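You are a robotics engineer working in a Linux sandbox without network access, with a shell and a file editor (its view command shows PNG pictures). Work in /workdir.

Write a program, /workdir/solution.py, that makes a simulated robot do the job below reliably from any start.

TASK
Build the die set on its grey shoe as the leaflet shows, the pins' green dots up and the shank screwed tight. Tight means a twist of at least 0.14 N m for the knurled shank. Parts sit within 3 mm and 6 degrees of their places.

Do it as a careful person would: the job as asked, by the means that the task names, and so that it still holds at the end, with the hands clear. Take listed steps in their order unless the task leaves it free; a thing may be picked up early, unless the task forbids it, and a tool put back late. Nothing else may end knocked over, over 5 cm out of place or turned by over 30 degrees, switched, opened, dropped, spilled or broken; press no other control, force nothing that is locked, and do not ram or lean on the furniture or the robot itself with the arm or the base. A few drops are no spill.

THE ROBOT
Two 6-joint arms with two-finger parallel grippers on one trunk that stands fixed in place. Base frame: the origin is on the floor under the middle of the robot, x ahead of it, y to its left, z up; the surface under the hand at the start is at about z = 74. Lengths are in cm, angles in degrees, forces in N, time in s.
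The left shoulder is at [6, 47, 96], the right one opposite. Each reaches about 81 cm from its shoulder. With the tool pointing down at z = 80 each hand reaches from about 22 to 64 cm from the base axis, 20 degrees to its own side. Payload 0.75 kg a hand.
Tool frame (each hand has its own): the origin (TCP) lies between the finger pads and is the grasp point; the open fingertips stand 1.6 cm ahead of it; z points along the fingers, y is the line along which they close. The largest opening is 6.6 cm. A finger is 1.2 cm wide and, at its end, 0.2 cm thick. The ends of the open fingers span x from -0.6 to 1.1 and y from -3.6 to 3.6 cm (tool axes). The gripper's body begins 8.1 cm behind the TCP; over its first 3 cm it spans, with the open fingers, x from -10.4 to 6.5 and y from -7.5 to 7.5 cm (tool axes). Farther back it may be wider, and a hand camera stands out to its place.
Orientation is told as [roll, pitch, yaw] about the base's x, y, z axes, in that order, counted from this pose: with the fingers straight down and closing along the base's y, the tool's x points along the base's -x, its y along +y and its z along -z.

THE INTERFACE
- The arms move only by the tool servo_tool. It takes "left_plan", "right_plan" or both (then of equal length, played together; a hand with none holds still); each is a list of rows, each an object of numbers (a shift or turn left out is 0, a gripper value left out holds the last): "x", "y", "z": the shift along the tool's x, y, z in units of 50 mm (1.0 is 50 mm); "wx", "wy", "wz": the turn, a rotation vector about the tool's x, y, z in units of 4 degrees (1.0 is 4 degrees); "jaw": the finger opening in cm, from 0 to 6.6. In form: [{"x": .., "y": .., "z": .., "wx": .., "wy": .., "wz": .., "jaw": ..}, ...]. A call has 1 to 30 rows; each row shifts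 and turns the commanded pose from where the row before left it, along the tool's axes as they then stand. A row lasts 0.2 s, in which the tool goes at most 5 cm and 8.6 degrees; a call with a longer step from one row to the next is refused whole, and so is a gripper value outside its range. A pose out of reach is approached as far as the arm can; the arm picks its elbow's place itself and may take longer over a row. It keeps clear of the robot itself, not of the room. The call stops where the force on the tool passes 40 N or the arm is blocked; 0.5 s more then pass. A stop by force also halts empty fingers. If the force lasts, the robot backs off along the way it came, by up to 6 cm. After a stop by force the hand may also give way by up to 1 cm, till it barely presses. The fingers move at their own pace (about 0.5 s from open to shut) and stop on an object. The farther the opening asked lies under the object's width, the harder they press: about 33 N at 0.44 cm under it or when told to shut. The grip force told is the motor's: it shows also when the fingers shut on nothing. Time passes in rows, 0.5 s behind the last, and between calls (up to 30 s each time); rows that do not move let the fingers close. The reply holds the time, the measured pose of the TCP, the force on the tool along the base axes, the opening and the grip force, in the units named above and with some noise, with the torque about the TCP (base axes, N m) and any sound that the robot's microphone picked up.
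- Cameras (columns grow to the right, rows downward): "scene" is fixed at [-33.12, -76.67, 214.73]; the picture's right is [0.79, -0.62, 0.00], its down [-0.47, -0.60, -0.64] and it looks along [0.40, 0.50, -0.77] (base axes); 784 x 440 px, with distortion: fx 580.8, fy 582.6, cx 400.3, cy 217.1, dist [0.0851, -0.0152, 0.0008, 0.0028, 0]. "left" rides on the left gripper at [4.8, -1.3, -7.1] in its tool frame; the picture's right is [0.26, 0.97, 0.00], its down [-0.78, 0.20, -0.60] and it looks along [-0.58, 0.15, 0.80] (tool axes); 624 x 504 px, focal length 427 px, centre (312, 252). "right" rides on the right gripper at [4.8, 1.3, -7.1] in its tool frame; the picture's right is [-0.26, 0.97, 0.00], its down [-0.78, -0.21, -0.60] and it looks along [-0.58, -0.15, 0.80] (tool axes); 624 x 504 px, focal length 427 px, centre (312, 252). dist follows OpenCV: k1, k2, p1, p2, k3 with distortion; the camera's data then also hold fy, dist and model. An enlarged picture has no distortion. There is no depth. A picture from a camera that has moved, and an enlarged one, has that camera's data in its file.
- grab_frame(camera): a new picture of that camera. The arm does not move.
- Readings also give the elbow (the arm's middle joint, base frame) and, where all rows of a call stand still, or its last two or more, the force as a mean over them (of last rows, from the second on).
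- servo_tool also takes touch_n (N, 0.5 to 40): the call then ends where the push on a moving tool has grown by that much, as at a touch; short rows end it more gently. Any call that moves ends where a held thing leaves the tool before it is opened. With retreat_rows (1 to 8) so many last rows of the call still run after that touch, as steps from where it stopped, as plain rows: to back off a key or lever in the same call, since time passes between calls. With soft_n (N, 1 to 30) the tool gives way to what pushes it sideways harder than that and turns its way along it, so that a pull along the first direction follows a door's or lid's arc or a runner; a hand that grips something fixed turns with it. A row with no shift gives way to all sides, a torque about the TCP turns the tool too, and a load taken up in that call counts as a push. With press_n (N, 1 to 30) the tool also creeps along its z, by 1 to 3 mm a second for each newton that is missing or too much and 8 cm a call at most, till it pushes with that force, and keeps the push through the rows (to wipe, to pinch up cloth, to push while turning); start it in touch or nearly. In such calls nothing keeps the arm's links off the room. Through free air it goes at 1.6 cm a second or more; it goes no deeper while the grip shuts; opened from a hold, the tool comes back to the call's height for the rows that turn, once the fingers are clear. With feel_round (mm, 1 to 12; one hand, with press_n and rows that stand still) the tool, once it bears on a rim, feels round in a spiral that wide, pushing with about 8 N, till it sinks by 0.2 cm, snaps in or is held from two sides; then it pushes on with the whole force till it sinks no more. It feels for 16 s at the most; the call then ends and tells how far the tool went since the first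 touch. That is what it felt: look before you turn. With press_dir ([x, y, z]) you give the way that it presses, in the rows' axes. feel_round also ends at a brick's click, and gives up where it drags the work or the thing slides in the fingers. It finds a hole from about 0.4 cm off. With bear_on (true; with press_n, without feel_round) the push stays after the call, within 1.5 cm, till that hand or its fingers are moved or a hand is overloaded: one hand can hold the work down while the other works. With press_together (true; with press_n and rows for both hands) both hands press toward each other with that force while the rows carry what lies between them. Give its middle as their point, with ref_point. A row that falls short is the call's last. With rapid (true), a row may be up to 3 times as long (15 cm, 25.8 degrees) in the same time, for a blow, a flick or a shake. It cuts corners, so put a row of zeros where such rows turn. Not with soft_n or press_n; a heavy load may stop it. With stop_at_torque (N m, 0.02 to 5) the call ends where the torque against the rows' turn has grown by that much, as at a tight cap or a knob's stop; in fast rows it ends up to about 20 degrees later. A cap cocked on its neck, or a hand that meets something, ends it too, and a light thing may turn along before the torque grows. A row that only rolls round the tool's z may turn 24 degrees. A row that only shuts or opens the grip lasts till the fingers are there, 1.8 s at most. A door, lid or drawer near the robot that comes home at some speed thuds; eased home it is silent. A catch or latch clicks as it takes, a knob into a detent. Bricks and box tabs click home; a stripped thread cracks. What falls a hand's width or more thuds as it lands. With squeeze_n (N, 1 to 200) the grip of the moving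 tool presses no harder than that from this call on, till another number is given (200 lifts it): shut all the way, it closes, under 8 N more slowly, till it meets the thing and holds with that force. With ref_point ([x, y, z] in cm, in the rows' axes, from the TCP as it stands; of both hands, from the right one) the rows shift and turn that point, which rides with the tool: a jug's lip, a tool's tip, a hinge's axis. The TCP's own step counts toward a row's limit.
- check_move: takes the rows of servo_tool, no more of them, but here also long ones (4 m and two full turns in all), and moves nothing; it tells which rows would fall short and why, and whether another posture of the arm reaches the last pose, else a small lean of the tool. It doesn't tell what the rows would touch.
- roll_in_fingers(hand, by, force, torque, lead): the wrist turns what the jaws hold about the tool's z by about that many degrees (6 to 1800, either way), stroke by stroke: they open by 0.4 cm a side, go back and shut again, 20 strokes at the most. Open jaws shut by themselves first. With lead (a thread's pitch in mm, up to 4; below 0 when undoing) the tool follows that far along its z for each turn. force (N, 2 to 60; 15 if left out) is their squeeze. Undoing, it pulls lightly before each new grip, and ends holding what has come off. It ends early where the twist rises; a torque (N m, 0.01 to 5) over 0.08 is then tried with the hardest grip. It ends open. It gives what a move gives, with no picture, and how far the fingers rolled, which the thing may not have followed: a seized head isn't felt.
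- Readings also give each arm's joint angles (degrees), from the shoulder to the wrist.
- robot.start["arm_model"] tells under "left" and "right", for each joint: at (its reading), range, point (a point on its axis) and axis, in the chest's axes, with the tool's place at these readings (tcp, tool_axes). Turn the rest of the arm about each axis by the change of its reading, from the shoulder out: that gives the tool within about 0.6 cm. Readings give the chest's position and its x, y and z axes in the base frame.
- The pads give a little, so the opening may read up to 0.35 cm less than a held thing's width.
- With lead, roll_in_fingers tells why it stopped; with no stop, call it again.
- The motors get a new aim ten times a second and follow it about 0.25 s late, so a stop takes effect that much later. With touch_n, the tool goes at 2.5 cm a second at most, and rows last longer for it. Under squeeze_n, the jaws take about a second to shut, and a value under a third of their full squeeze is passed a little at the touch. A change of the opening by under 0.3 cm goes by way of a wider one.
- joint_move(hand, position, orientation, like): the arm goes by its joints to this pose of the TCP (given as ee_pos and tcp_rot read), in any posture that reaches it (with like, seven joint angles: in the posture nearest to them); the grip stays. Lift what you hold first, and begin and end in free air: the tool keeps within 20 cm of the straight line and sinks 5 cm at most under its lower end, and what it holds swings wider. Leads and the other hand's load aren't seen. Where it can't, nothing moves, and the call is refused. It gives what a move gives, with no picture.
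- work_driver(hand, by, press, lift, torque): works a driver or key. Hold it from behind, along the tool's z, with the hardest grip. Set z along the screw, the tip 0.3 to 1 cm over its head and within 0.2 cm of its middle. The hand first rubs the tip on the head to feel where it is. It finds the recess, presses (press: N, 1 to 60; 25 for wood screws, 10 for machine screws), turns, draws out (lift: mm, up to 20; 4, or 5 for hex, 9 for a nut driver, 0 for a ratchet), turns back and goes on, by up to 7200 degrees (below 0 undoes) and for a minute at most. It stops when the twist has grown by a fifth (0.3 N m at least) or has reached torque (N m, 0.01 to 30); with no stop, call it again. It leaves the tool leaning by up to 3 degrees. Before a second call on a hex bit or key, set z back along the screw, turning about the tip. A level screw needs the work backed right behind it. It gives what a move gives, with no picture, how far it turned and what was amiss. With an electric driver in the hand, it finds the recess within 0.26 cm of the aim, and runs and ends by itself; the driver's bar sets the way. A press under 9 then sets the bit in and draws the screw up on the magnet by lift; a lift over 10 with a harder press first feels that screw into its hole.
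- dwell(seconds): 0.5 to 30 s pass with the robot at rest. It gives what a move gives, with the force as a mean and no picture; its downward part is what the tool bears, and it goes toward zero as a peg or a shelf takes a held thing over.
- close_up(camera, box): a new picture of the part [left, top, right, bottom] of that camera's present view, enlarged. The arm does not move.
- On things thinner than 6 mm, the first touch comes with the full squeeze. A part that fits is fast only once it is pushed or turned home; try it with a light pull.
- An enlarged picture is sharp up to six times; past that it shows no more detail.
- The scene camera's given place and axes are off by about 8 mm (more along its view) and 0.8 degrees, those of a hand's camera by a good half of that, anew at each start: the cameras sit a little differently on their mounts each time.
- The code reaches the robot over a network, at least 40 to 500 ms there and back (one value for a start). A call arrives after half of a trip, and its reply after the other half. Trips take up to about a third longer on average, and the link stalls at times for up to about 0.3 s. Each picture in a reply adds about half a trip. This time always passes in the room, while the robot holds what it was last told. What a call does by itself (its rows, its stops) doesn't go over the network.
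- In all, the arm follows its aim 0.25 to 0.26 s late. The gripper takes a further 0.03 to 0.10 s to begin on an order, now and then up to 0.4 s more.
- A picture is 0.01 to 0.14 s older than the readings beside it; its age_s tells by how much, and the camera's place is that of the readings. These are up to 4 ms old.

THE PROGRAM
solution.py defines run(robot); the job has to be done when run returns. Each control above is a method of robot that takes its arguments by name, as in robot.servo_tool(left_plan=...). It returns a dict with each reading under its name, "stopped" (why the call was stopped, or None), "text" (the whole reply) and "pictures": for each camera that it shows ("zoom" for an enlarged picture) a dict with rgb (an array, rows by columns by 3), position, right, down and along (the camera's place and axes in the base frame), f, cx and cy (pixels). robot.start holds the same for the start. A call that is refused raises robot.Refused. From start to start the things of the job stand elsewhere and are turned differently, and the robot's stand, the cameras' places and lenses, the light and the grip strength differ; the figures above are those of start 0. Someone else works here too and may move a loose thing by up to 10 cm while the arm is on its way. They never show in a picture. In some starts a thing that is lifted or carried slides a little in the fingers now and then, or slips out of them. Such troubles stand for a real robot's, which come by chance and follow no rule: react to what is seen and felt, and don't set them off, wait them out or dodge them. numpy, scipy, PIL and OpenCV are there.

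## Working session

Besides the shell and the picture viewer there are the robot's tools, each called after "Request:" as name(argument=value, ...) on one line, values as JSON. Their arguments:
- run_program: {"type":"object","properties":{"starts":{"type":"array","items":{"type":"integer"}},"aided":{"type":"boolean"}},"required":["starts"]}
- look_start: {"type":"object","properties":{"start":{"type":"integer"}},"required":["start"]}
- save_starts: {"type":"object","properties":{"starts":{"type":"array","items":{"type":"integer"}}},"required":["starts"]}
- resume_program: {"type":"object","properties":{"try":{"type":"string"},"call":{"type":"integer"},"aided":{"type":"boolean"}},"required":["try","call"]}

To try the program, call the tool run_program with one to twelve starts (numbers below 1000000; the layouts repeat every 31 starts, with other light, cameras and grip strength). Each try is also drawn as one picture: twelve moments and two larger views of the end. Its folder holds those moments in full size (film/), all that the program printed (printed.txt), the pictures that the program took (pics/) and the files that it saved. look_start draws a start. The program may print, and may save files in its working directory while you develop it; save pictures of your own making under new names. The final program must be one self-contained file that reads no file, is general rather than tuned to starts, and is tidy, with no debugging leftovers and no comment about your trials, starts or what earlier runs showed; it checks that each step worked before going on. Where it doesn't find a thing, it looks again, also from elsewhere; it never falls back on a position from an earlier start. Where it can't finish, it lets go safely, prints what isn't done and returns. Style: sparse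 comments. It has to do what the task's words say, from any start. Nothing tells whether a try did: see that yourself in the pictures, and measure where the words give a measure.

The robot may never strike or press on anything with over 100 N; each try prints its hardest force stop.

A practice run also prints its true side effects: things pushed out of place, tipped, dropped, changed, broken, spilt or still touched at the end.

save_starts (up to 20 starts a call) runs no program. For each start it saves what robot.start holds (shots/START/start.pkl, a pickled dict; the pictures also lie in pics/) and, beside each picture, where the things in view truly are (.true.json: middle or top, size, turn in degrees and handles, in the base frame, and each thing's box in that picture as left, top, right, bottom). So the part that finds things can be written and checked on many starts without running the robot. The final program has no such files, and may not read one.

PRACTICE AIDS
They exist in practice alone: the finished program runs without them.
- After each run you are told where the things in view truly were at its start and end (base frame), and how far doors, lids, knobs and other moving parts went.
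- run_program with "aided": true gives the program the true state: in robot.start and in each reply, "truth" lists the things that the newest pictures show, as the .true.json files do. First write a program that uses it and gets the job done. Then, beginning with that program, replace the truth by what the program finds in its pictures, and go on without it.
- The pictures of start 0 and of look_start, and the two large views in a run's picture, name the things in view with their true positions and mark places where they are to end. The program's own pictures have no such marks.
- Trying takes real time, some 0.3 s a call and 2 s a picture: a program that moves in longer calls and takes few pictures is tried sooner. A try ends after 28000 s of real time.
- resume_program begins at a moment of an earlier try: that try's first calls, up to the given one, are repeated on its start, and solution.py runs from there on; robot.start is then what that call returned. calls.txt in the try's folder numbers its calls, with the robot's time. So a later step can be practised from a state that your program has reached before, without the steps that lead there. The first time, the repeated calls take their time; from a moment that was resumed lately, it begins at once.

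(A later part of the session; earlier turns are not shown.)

```bash
cd /workdir; cp solution.py final_040.py; cp -r src src_040; sed -n 520,1060p solution.py
```

```text
        self.sign = 1 if side == "left" else -1
        model = robot.start["arm_model"][side]
        points = np.array(model["point"] + [model["tcp"]])
        self.shoulder = points[1] + robot.start["chest position"]
        self.links = norm(np.diff(points[[1, 3, 5, 7]], axis=0))
        self.take(robot.start)
        self.balls, self.lead, self.wary, self.stops = hand_balls(self, OPEN), np.zeros(6), 0.0, 0
        self.errors, self.slot = np.zeros(len(ARM_SPREAD)), None
        first = View(robot.start["pictures"][side], np.eye(4), self.jaw)
        self.nominal = pose([4.81, -1.26 * self.sign, -7.09], self.read[:3, :3].T @ first.told[:3, :3])
        self.tint, self.pairs = first.tint, []
        self.looked_from = self.reading_at(first)
        self.held, self.grip = None, None

    def take(self, reply):
        roll, pitch, yaw = np.array(reply[self.side + "_tcp_rot"]) * DEG
        self.read = pose(reply[self.side + "_ee_pos"], rot_z(yaw) @ rot_y(pitch) @ rot([roll, 0, 0]) @ DOWN)
        self.jaw = reply[self.side + "_gripper_width"]

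    def forward(self, q):
        """The tool's pose, and a point on each joint's axis with that axis."""
        axes, R = [], np.eye(3)
        for angle, turn in zip(q, (rot_z, rot_y, rot_y, rot_z, rot_y, rot_z)):
            R = R @ turn(angle)
            axes.append(R)
        elbow = self.shoulder + self.links[0] * axes[1][:, 2]
        wrist = elbow + self.links[1] * axes[2][:, 2]
        return (pose(wrist + self.links[2] * R[:, 2], R), np.array([self.shoulder] * 2 + [elbow] + [wrist] * 3),
                np.array([A[:, i] for A, i in zip(axes, (2, 1, 1, 2, 1, 2))]))

    def joints(self, T):
        upper, fore, hand = self.links
        w = T[:3, 3] - hand * T[:3, 2] - self.shoulder
        bend = np.arccos(np.clip((w @ w - upper ** 2 - fore ** 2) / (2 * upper * fore), -1, 1))
        swivel = np.arctan2(w[1], w[0])
        lift = np.arctan2(np.hypot(w[0], w[1]), w[2]) - np.arctan2(fore * np.sin(bend), upper + fore * np.cos(bend))
        M = (rot_z(swivel) @ rot_y(lift + bend)).T @ T[:3, :3]
        return np.array([swivel, lift, bend, np.arctan2(M[1, 2], M[0, 2]), np.arccos(np.clip(M[2, 2], -1, 1)),
                         np.arctan2(M[2, 1], -M[2, 0])])

    def jacobian(self, q, point):
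        _, points, axes = self.forward(q)
        return np.c_[np.cross(axes, point - points), axes].T

    def error_map(self, read):
        """The matrix that takes the arm's errors to the nudge from the read pose to the true one."""
        q = self.joints(read)
        J = self.jacobian(q, read[:3, 3])
        weight = np.sin([q[1], q[1] + q[2], q[1] + q[2] + q[4]])
        return np.c_[J, J[:, [1, 2, 4]] * weight, np.eye(6)[:, :3], np.zeros((6, 6)), np.eye(6)]

    def true(self, read):
        return nudged(read, self.error_map(read) @ self.errors)

    def reading_for(self, T):
        read = T
        for _ in range(3):
            read = nudged(read, gap(self.true(read), T))
        return read

    @property
    def tool(self):
        return self.true(self.read)

    @property
    def mount(self):
        return nudged(self.nominal, self.errors[MOUNT])

    @property
    def drag(self):
        """The joints' leads in this posture: the shoulder's friction grows as the arm reaches out."""
        return LEAD * np.where(SHOULDER, np.sqrt(norm(self.read[:2, 3] - self.shoulder[:2]) / 52), 1)

    def heading_to(self, p):
        return np.arctan2(p[1] - self.shoulder[1], p[0] - self.shoulder[0])

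    def spare(self, T):
        """About how many degrees the joints have to spare with the tool truly at T."""
        read = nudged(T, -self.error_map(T) @ self.errors)
        q = self.joints(read) / DEG
        X = apply(read, self.balls[:, :3])
        beyond = X[:, ::2] - STAND
        stand = norm(np.maximum(beyond, 0)) + np.minimum(beyond.max(1), 0)
        room = (np.minimum(stand, norm(X[:, :2] - self.shoulder[:2]) - 7) - self.balls[:, 3]).min()
        return min(81 - q[1], min((q[2] - 17) / 2.5, 4 * room) - self.wary, 155 - q[2], 110 - abs(q[3]), q[4] - 2,
                   125 - q[4], 172 - abs(q[5]))

    def within_reach(self, T):
        """The pose drawn toward the shoulder as far as a stretched arm needs."""
        wrist = apply(T, [0, 0, -self.links[2]]) - self.shoulder
        limit = np.sqrt(max((self.links[:2].sum() - 2.5) ** 2 - wrist[2] ** 2, 400))
        return shifted(T, unit(wrist * [1, 1, 0]) * min(0, limit - norm(wrist[:2])))

    def call(self, name, **arguments):
        try:
            reply = getattr(self.robot, name)(**arguments)
        except self.robot.Refused as refusal:
            raise Trouble(f"the robot refused a call ({refusal})") from refusal
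        self.take(reply)
        return reply

    def send(self, goals, step=4.0, turn=8.0, wait=0, jaw=None, touching=False, **options):
        """Moves from the read pose through the given ones. Gives why the move was stopped, or None."""
        rows, aim, before = [], self.read, self.joints(self.read)
        for goal in goals:
            d, bends = gap(aim, goal), [self.joints(T)[2] + 0.05 for T in (aim, goal)]
            n = int(max(norm(d[:3]) / step, norm(d[3:]) / DEG / turn, 32 * np.ptp(np.log(bends)) / step)) + 1
            for _ in range(n):
                values = np.r_[d[:3] @ aim[:3, :3] / 5, d[3:] @ aim[:3, :3] / (4 * DEG)] / n
                rows.append(dict(zip(("x", "y", "z", "wx", "wy", "wz"), values.tolist())))
                aim = nudged(aim, d / n)
        rows += [{"x": 0.0} for _ in range(wait)]
        if jaw is not None:
            rows[0]["jaw"] = float(jaw)
        for i in range(0, len(rows), 30):
            stopped = self.call("servo_tool", **{self.side + "_plan": rows[i:i + 30]}, **options)["stopped"]
            if stopped:
                self.lead, self.stops = np.zeros(6), self.stops + 1
                return stopped
        went = wrap(self.joints(self.read) - before)
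        self.lead = self.lead + wrap(self.joints(aim) - before) - went
        if not touching:
            self.lead = np.where(abs(went) > 0.25 * DEG, np.sign(went) * self.drag, np.clip(self.lead, -STICK, STICK))
        return None

    def edge_to(self, T, point=PAD, using=WHOLE_ARM, push=0.0, stir=0.0, touching=False, step=1.0):
        """One small move toward the true pose T that allows for the joints' friction.

        It leaves the tool's point pushing down with so many newtons, after stirring it round by so many cm.
        """
        tool, q = self.tool, self.joints(self.read)
        wanted = np.r_[apply(T, point) - apply(tool, point), gap(tool, T)[3:]]
        J = self.jacobian(q, apply(self.read, point))
        weight = np.array([1, 1, 0, 0.1, 0.1, 3] if using is WRIST else
                          [0, 0, 1, 0, 0, 0] if using is SHOULDER else [1, 1, 1, 10, 10, 10])
        A = J * weight[:, None] * using
        dq = np.linalg.solve(A.T @ A + 0.3 * np.eye(6), A.T @ (weight * wanted)) - push * J[2] * SOFTNESS
        moving = ramp(abs(dq), 0.04 * DEG, 0.16 * DEG)
        take_up = moving * np.sign(dq) * self.drag - self.lead
        if not touching:
            take_up[(moving > 0.5) & (abs(dq) < 0.45 * DEG) & (take_up * dq < 0)] = 0
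        first, last = (nudged(self.read, self.jacobian(q, self.read[:3, 3]) @ d) for d in (take_up, take_up + dq))
        goals = [first] if abs(take_up[1]) > 0.5 * DEG and not push else []
        if stir:
            goals += [shifted(last, stir * r * np.array([np.cos(k), np.sin(k), 0]))
                      for k, r in enumerate((0.5, 1, 1, 1, 1, 1, 1, 0.8, 0.6, 0.4, 0.2))]
        return self.send(goals + [last], step=step, turn=3.0, touching=touching)

    def swoop(self, point):
        """How the tool's point moves as the shoulder alone lowers it by a cm."""
        v = self.jacobian(self.joints(self.read), apply(self.read, point))[:3, 1]
        return v / -v[2]

    def settle(self, T, point=PAD, within=0.06, rise=0.15, tries=12):
        """Closes in on the true pose T till the tool's point is that near to it sideways and in height."""
        for attempt in range(tries):
            tool, ease = self.tool, 1 + 0.07 * attempt
            high = (apply(tool, point) - apply(T, point))[2]
            level = abs(high) < rise * ease
            goal = shifted(T, -self.swoop(point) * (high if level else np.clip(high, 0, rise / 2)))
            miss = norm((apply(goal, point) - apply(tool, point))[:2])
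            square = norm(gap(tool, T)[3:]) < max(0.7, 5 * within) * DEG * ease
            if level and square and miss < within * ease:
                return True
            if self.edge_to(goal, point, WRIST if level and square and miss < 0.18 else WHOLE_ARM):
                break
        return False

    def roll(self, angle, step=20 * DEG, **options):
        """Turns the tool about its own axis. Gives why it was stopped, or None."""
        return self.send([self.read @ pose(0, rot_z(angle * k / 3)) for k in (1, 2, 3)], turn=step / DEG, **options)

    def twist(self):
        """The torque with which the wrist turns the tool clockwise, friction included."""
        torques = [self.call("dwell", seconds=0.5)[self.side + "_torque"] for _ in range(3)]
        return -np.mean(torques, axis=0) @ self.read[:3, 2]

    def reading_at(self, view):
        """The read pose for a picture, by how the camera's told place has gone with the readings so far."""
        R, eye = view.told[:3, :3] @ self.nominal[:3, :3].T, view.told[:3, 3]
        self.pairs.append(np.c_[R, np.eye(3), eye - self.read[:3, 3]])
        rows = np.vstack(self.pairs)
        return pose(eye - rows[-3:, :6] @ np.linalg.lstsq(rows[:, :6], rows[:, 6], rcond=None)[0], R)

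    def picture(self):
        view = View(self.robot.grab_frame(camera=self.side)["pictures"][self.side], self.mount, self.jaw, self.tint)
        view.arm, view.read, self.tint = self, self.reading_at(view), view.tint
        return view

    def place_camera(self, view):
        """Sets the view's pose by what is known now. Gives its nudge for each of the arm's errors."""
        tool, J = self.true(view.read), self.error_map(view.read)
        view.mount = self.mount
        view.T = tool @ view.mount
        J[:3] += np.cross(J[3:].T, view.eye - tool[:3, 3]).T
        J[:, MOUNT] = np.kron(np.eye(2), tool[:3, :3])
        return J


def fit_mount(arm, views):
    """The camera's nudge on its mount, with its covariance, from the fingers' outlines."""
    t = np.linspace(0.1, 0.9, 12)[:, None]
    points = np.vstack([a + (b - a) * t for a, b in FINGER_LINES])
    along = np.repeat(unit(FINGER_LINES[:, 1] - FINGER_LINES[:, 0]), len(t), axis=0)
    prior, d = np.diag(ARM_SPREAD[MOUNT] ** -2.0), np.zeros(6)
    for reach in (60, 45, 30, 20, 12, 8, 5, 3, 3):
        H, g = prior.copy(), -prior @ d
        for view, side in itertools.product(views, (1, -1)):
            view.T = nudged(arm.nominal, d)
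            X = (points + [0, view.jaw / 2, 0]) * [1, side, 1]
            uv, n, _ = view.normals(X, along * [1, side, 1] * side)
            k = np.arange(-reach, reach + 0.1, 0.25)
            line, width = uv[:, None] + n[:, None] * k[:, None], n[:, None] * (1 + reach / 20)
            inner, outer = (sample(view.rgb, line + s * width)[..., 1] for s in (-1, 1))
            step = (outer - inner) / (outer + inner + 30 if reach > 6 else 150)
            miss, z = k[step.argmax(1)], view.depth(X)
            good = (step.max(1) > 0.1) & (abs(miss) < reach) & (uv > 4).all(1) & (uv < view.size - 5).all(1)
            G = np.c_[n, -(n * (uv - view.centre)).sum(1) / view.f] @ view.T[:3, :3].T * (view.f / z)[:, None]
            J = -np.c_[G, np.cross(X - view.eye, G)]
            w = good / (1 + (4 * miss / reach) ** 2) / max(1.0, reach / 5) ** 2
            H, g = H + J.T @ (J * w[:, None]), g + J.T @ (w * miss)
        d = d + np.linalg.solve(H, g)
    return d, np.linalg.inv(H)


# ---------------------------------------------------------------- the map of the bench

COUNTS = {"shoe": 1, "holder": 1, "plate": 1, "spring": 2, "bush": 2, "shank": 1, "punch": 1, "pin": 2,
          "post": 1, "button": 1}
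BLOCKS = ("shoe", "holder")
AREA = np.array([[15.0, -44.0], [80.0, 62.0]])
SLIDE = np.array([0.1, 0.02, 0.1, 0.5 * DEG, 2 * DEG, 0.5 * DEG])
SPIGOT = {"button": 0.9, "post": 1.1}
# The score of a plain match: lower for the parts whose outlines are faint.
PLAIN = dict.fromkeys(COUNTS, 0.75) | {"pin": 0.5, "punch": 0.7, "shank": 0.65, "button": 0.7}


def spread_of(level=0.0, height=0.0, lean=0.0, yaw=0.0):
    return np.array([level, level, height, lean * DEG, lean * DEG, yaw * DEG])


def quality(body):
    return body.score / (0.4 if body.glints else PLAIN[body.kind])


def top_view(view, colour, z, cell):
    """The picture's colour map laid on the height z, and where on it the camera sees."""
    x, y = (np.arange(a, b, cell) for a, b in AREA.T)
    X = np.stack(np.broadcast_arrays(x[:, None], y, z), -1).astype(float)
    uv = view.project(X)
    seen = (uv > 3).all(2) & (uv < view.size - 4).all(2) & (view.depth(X) < 75)
    seen[seen] = view.shows(X[seen], 0.15)
    return X, sample(view.colour(colour), uv) * seen, seen.astype(np.float32)


def smear(image, kernel):
    return cv2.filter2D(image, -1, kernel.astype(np.float32) / kernel.sum(), borderType=cv2.BORDER_CONSTANT)


def sightings(view, kind):
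    """Rough upright poses at which the picture has the part's colour with bare bench round it."""
    shape = SHAPES[kind]
    r0, r1, z = shape.patch
    cell = 0.5 if shape.box else 0.25
    X, colour, seen = top_view(view, shape.colour, TABLE + z, cell)
    bench = sample(view.colour("bench"), view.project(X)) * seen
    k = cell * np.arange(-int((shape.radius + 2.5) / cell), int((shape.radius + 2.5) / cell) + 1)
    x, y = np.broadcast_arrays(k[:, None], k)
    yaws, scores = np.arange(0, 180, 12) * DEG if shape.box else [0.0], []
    for yaw in yaws:
        if shape.box:
            out = shape.distance(np.dstack([x, y, 0 * x + z / 2]) @ rot_z(yaw))
            own, rim = out < 0, (out > 0.8) & (out < 2.3)
            around = rim
        else:
            r = np.hypot(x, y)
            own, rim = (r >= r0 - 0.05) & (r <= r1 + 0.05), (r > shape.radius + 0.2) & (r < shape.radius + 1.0)
            around = (r > shape.radius + 0.5) & (r < shape.radius + 2.5)
        own_seen, rim_seen = smear(seen, own), smear(seen, rim) + 1e-3
        score = smear(colour, own) / np.maximum(own_seen, 0.7) - smear(colour, rim) / rim_seen
        scores.append(score * (smear(bench, around) > 0.25) * (own_seen > 0.6))
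    best, score = np.argmax(scores, axis=0), np.max(scores, axis=0)
    found = []
    while len(found) < COUNTS[kind] + 2 and score.max() > 0.2:
        at = np.unravel_index(score.argmax(), score.shape)
        found.append(pose([*X[at][:2], TABLE], rot_z(yaws[best[at]])))
        score[norm(X - X[at]) < (5 if shape.box else 2.5)] = 0
    return found + [T @ pose(0, rot_z(np.pi)) for T in found if kind == "shoe"]


def unexplained(view, world):
    """The view, blind to the fingers, the leaflet, the known bodies and all that is off the bench."""
    uv = np.dstack(np.meshgrid(*(np.arange(1.5, n, 4) for n in view.size)))
    X, above = (view.on_level(uv.reshape(-1, 2), TABLE + z) for z in (0, 8))
    free = view.shows(X, 0.15) & (X[:, :2] > AREA[0] + 3).all(1) & (X[:, :2] < AREA[1]).all(1) & (view.depth(X) < 60)
    free &= (X[:, 0] > world.front - 1) & (world.leaflet.distance(X) > 0.7) & (world.leaflet.distance(above) > 0)
    return view.without(world.bodies, free.reshape(uv.shape[:2]))


def strangers(rest, kind):
    """Pixels round which such a view has edges and the part's colour, each with how much it stands out."""
    def blurred(image, width):
        return cv2.GaussianBlur(cv2.resize(image, None, fx=0.25, fy=0.25, interpolation=cv2.INTER_AREA), (0, 0), width)

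    edges, colour = ramp(np.hypot(*rest.grain(1.0)), 0.25, 0.6), rest.colour(SHAPES[kind].flank) * rest.heed
    score = blurred(edges, 4) * np.sqrt(blurred(colour, 4)) * ramp(blurred(rest.colour("bench"), 8), -0.15, 0.25)
    uv, found = 4 * np.dstack(np.indices(score.shape)[::-1]) + 1.5, []
    while len(found) < 4 and score.max() > 0.015:
        found.append((uv[np.unravel_index(score.argmax(), score.shape)], score.max()))
        score[norm(uv - found[-1][0]) < 50] = 0
    return found


def fit_alone(view, body, known, stiffness, pivot):
    """Draws one body's outline onto the picture's edges, with the camera taken as known."""
    total = np.zeros(6)
    for spread in np.geomspace((0.8 if body.shape.box else 0.25) * view.f / max(15.0, view.depth(body.middle)), 1.5, 8):
        outline = view.outline(body, known)
        if len(outline[0]) < 10:
            return
        X, G, miss, body.fit = view.pulls(body, outline, spread)
        J = np.c_[G, np.cross(X - pivot, G)]
        d = np.linalg.solve(J.T @ J + stiffness, J.T @ miss - stiffness @ total)
        body.T, total = nudged(pose(pivot), d) @ shifted(body.T, -pivot), total + d


def bores_shown(view, body, known):
    """How well the picture shows a block's bores (0 to 1), with a little slack in the camera's pose."""
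    body = Body(body.kind, body.T)
    fit_alone(view, body, known, np.diag(spread_of(1.0, 1.0, 4, 4) ** -2.0), body.middle)
    X, along = view.outline(body, known)
    inner = (abs(X[:, :2]) < np.array(body.shape.box[:2]) - 0.3).all(1)
    return view.pulls(body, (X[inner], along[inner]), 3)[3] * body.fit if inner.sum() > 5 else 0.0


def groove(view, T):
    """How plainly a pin at T shows the dark groove near its foot."""
    eye = apply(inv(T), view.eye)
    z, a = np.meshgrid(np.arange(1.1, 2.5, 0.03), np.arctan2(eye[1], eye[0]) + np.linspace(-0.8, 0.8, 21))
    light = sample(view.tones[False], view.project(apply(T, np.dstack([1.1 * np.cos(a), 1.1 * np.sin(a), z])))).mean(2)
    return np.clip(np.minimum(light[:, :-10], light[:, 10:]) - light[:, 5:-5], -0.02, 0.3).mean(0).max()


def propped(body):
    """How plainly the body leans otherwise than it could on a flat surface, from 0 to 1."""
    return ramp(abs(lean_of(body.T) / DEG - body.rest), 5, 15)


def can_rest(body, known):
    """How credible it is, from 0 to 1, that the body rests there: borne, balanced and not inside anything."""
    X = body.hull
    room = np.min([o.distance(X) for o in known] + [X[:, 2] - TABLE], axis=0)
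    inside = np.any([o.shape.holds(apply(inv(o.T), X), -0.6) for o in known] + [X[:, 2] < TABLE - 0.7], axis=0)
    feet, a = X[room < max(0.6, room.min() + 0.3), :2] - body.xy, np.arange(12) * 30 * DEG
    overhang = -(feet @ [np.cos(a), np.sin(a)]).max(0).min()
    return ramp(room.min(), 1.5, 0.7) * ramp(inside.mean(), 0.2, 0.03) * (1 - propped(body) * ramp(overhang, 0.1, 0.8))


class Inquiry:
    """Works out, from one picture after another, how a stray part stands, leans or lies on whatever is there.

    Each rival is a list with one fitted body for each picture.
    """

    def __init__(self, world, kind, seats):
        self.world, self.kind, self.shape, self.seats = world, kind, SHAPES[kind], seats
        self.pictures, self.rivals = [], []

    def rough_poses(self, rest, known, uv):
        shape, levels, tried = self.shape, [TABLE], []
        for other in known:
            top = apply(other.T, [0, 0, other.shape.patch[2]])[2]
            under = rest.on_level(uv, top + min(shape.radius, shape.height / 2)) * [1, 1, 0] + (top - 0.7) * UP
            if other.distance(under) < 0.7 * shape.span and min(abs(top - z) for z in levels) > 0.9:
                levels.append(top)
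        if shape.box:
            leans = [(0, 0), (15, 0)] + [(lean, 90) for lean in (20, 45, 65, 90)]
        else:
            leans = [(lean, 0) for lean in shape.lying + (25, 65, 115) * (len(levels) > 1)]
        attitudes = [(lean, yaw, spin) for lean, spin in leans for yaw in range(0, 360, 30)]
        attitudes += [] if shape.box else [(0, 0, 0), (180, 0, 0)]
        for level, attitude in itertools.product(levels, np.array(attitudes) * DEG):
            body = Body(self.kind, shape.resting(np.zeros(2), level, *attitude))
            body.T = shifted(body.T, rest.on_level(uv, body.middle[2]) - body.middle)
            rest.draw_on(body, max(2.0, 0.8 * shape.span), (), np.arange(-12, 13, 6) * DEG, min(12, 26 / shape.span))
            tried.append(body)
        tried = sorted(tried, key=lambda b: -b.score)[:40]
        for body in tried:
            body.score, body.edge = body.score * (0.6 + 0.4 * can_rest(body, known)), len(rest.outline(body)[0])
        return [b.T for b in sorted(tried, key=lambda b: -merit([b]))[:30 if shape.box else 12]]

    def fitted(self, T, picture, reach=0.0):
        (view, rest, known), body, box = picture, Body(self.kind, T), self.shape.box
        seat = next((S for S in self.seats if norm(gap(S, T)[:3]) < 0.8 and lean_of(T) < 8 * DEG), None)
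        judge = rest if seat is None and not box else view
        if reach:
            judge.draw_on(body, reach, known)
        spread = spread_of(1.0, 1.0, 15, 15) if box else spread_of(1.0, 0.3, 6, 15)
        fit_alone(view, body, known, np.diag(spread ** -2.0), body.middle)
        X = apply(body.T, view.outline(body, known)[0])
        body.edge, body.shown = len(X), view.shows(body.hull).mean() * len(X) / (1 + len(view.outline(body)[0]))
        heeded = sample(judge.heed, view.project(X)[None]).mean() if len(X) else 0
        scores = judge.search(body, 0, known)[0], judge.search(body, 0, known, detail=16, by_hue=False)[0]
        body.score = np.mean(scores) / max(0.75, heeded) * ramp(body.fit, 0.3 if box else -0.5, 0.75)
        body.score *= can_rest(body, known) if seat is None else 1
        body.edge *= 1 if seat is None else 1.7
        return body

    def add(self, view, uv, nearby=False):
        """Takes in a picture that may show the part at that pixel, or nearby. Gives the likeliest body so far."""
        picture = view, unexplained(view, self.world), list(self.world.bodies)
        others = [p for p, _ in strangers(picture[1], self.kind) if 35 < norm(p - uv) < 130][:1] if nearby else []
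        new = [self.fitted(T, picture) for p in [uv] + others for T in self.rough_poses(*picture[1:], p)]
        new = distinct([[body] for body in new], 4)
        new += [[self.fitted(b.reversed(), picture)] for b, in new[:3] if not self.shape.box]
        seats = [T for T in self.seats if norm(view.project(Body(self.kind, T).middle) - uv) < 60]
        new = distinct(new + [[self.fitted(T, picture)] for T in seats], 5)
        rivals = [rival + [self.fitted(clearest(rival).T, picture, 0.6)] for rival in self.rivals]
        rivals += [[self.fitted(body.T, earlier, 0.6) for earlier in self.pictures] + [body] for body, in new]
        self.pictures.append(picture)
        self.rivals = distinct(rivals, 6)
        best = self.rivals[0]
        body = Body(self.kind, clearest(best[-2:]).T)
        shown = max(sum(b.shown for b in best), 0.6 * len(best))
        body.credit = sum(b.score * b.shown for b in best) / shown / PLAIN[self.kind]
        grooved = sum(groove(p[0], b.T) - groove(p[0], b.reversed()) for p, b in zip(self.pictures, best))
        if self.kind == "spring" and body.T[2, 2] < 0 or self.kind == "pin" and abs(body.T[2, 2]) < 0.8 and grooved < 0:
            body.T = body.reversed()
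        return body


def merit(rival):
    """How much of the pictures these fits of one part explain, less how far they disagree."""
    apart = np.mean([norm(b.middle - rival[-1].middle) + 3 * norm(b.T[:3, 2] - rival[-1].T[:3, 2]) for b in rival])
    return sum((b.score - 0.1 - 0.06 * propped(b) - 0.1 * apart) * np.sqrt(b.edge) for b in rival)


def clearest(rival):
    return max(rival, key=lambda body: merit([body]))


def distinct(rivals, count):
    """The best few rivals that differ from one another."""
    kept = []
    for rival in sorted(rivals, key=merit, reverse=True):
        a = rival[-1]
        if all(norm(a.middle - b.middle) > 0.4 or a.T[:3, 2] @ b.T[:3, 2] < 0.98 for *_, b in kept):
            kept.append(rival)
    return kept[:count]


class Leaflet:
    """The standing leaflet as an obstacle: a wedge that rises away from its front edge."""

    HALF, SLOPE, HEIGHT = 21.0, 64 * DEG, 26.5

    def __init__(self):
        self.T = None

    def find(self, X, bench, paper):
        vote = ((paper - 2 * bench) / (paper + 2 * bench + 0.3)).astype(np.float32)
        k = 0.5 * np.arange(-52, 53)
        grid = np.dstack(np.broadcast_arrays(k[:, None], k, 0))
        best = 0.25
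        for yaw in np.arange(-24, 25, 2) * DEG:
            x, y, _ = (grid @ rot_z(yaw)).transpose(2, 0, 1)
            sheet = (x > 0) & (x < 2.5) & (abs(y) < self.HALF)
            before = (abs(x) < 2.5) & (abs(y) < self.HALF + 3) & ~sheet
            beside = before & (x > 0)
            score = 0.45 * (smear(vote, sheet) - smear(vote, before)) - 0.1 * smear(vote, beside)
            score *= X[..., 0] > 48
            if score.max() > best:
                best = score.max()
                self.T = pose(X[np.unravel_index(score.argmax(), score.shape)], rot_z(yaw))

    def distance(self, X):
        if self.T is None:
            return np.full(len(X), 99.0)
        x, y, z = apply(inv(self.T), X).T
        before = z * np.cos(self.SLOPE) - x * np.sin(self.SLOPE)
        return np.max([before, abs(y) - self.HALF - 2, z - self.HEIGHT], axis=0)


class Map:
    """One Kalman filter over the parts' poses and the arms' errors."""

    def __init__(self, arms):
        self.arms, self.loose, self.built, self.leaflet = arms, [], [], Leaflet()
        self.lost, self.front = {}, AREA[0, 0]
        self.P = np.zeros((0, 0))
        for arm in arms:
            self.enter(arm, ARM_SPREAD)

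    def enter(self, item, spread):
        """Gives the item its slot, with nothing known beyond the spread."""
        if item.slot is None:
            item.slot = np.arange(len(spread)) + len(self.P)
            self.P = np.pad(self.P, (0, len(spread)))
        self.P[item.slot], self.P[:, item.slot] = 0, 0
        self.loosen(item, spread)

    def loosen(self, item, spread):
        self.P[item.slot, item.slot] += spread ** 2

    def doubt(self, arm, share, bodies):
        """Gives up so much of what has been learnt about the arm and the bodies."""
        spread = share * ARM_SPREAD
        spread[MOUNT] = 0
        self.loosen(arm, spread)
        for body in bodies:
            self.loosen(body, spread_of(share, yaw=4 * share))

    def add(self, body, spread):
        self.loose.append(body)
        self.enter(body, spread)

    def lay(self, body):
        """Maps a part anew where it has come to rest, flat on the bench if it is nearly so."""
        shape, lean, rest = body.shape, lean_of(body.T) / DEG, body.rest
        flat = abs(rest - lean) < (3 if shape.box else 8) and body.hull[:, 2].min() < TABLE + 0.6
        if flat:
            yaw = np.arctan2(body.T[1, 2], body.T[0, 2]) if rest in shape.lying else yaw_of(body.T)
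            body.T = shape.resting(body.xy, TABLE, rest * DEG, yaw)
        if body in self.loose:
            self.forget(body)
        body.checked = True
        self.add(body, spread_of(0.7, *((0.01, 0.1) if flat else (0.5, 4)), 4))

    def lose(self, body):
        if body in self.loose:
            self.forget(body)
        self.lost[body.kind] = body.xy

    def forget(self, body):
        keep = np.setdiff1d(np.arange(len(self.P)), body.slot)
        self.P = self.P[np.ix_(keep, keep)]
        self.loose.remove(body)
        for item in self.loose:
            item.slot = np.searchsorted(keep, item.slot)
        body.slot = None
```

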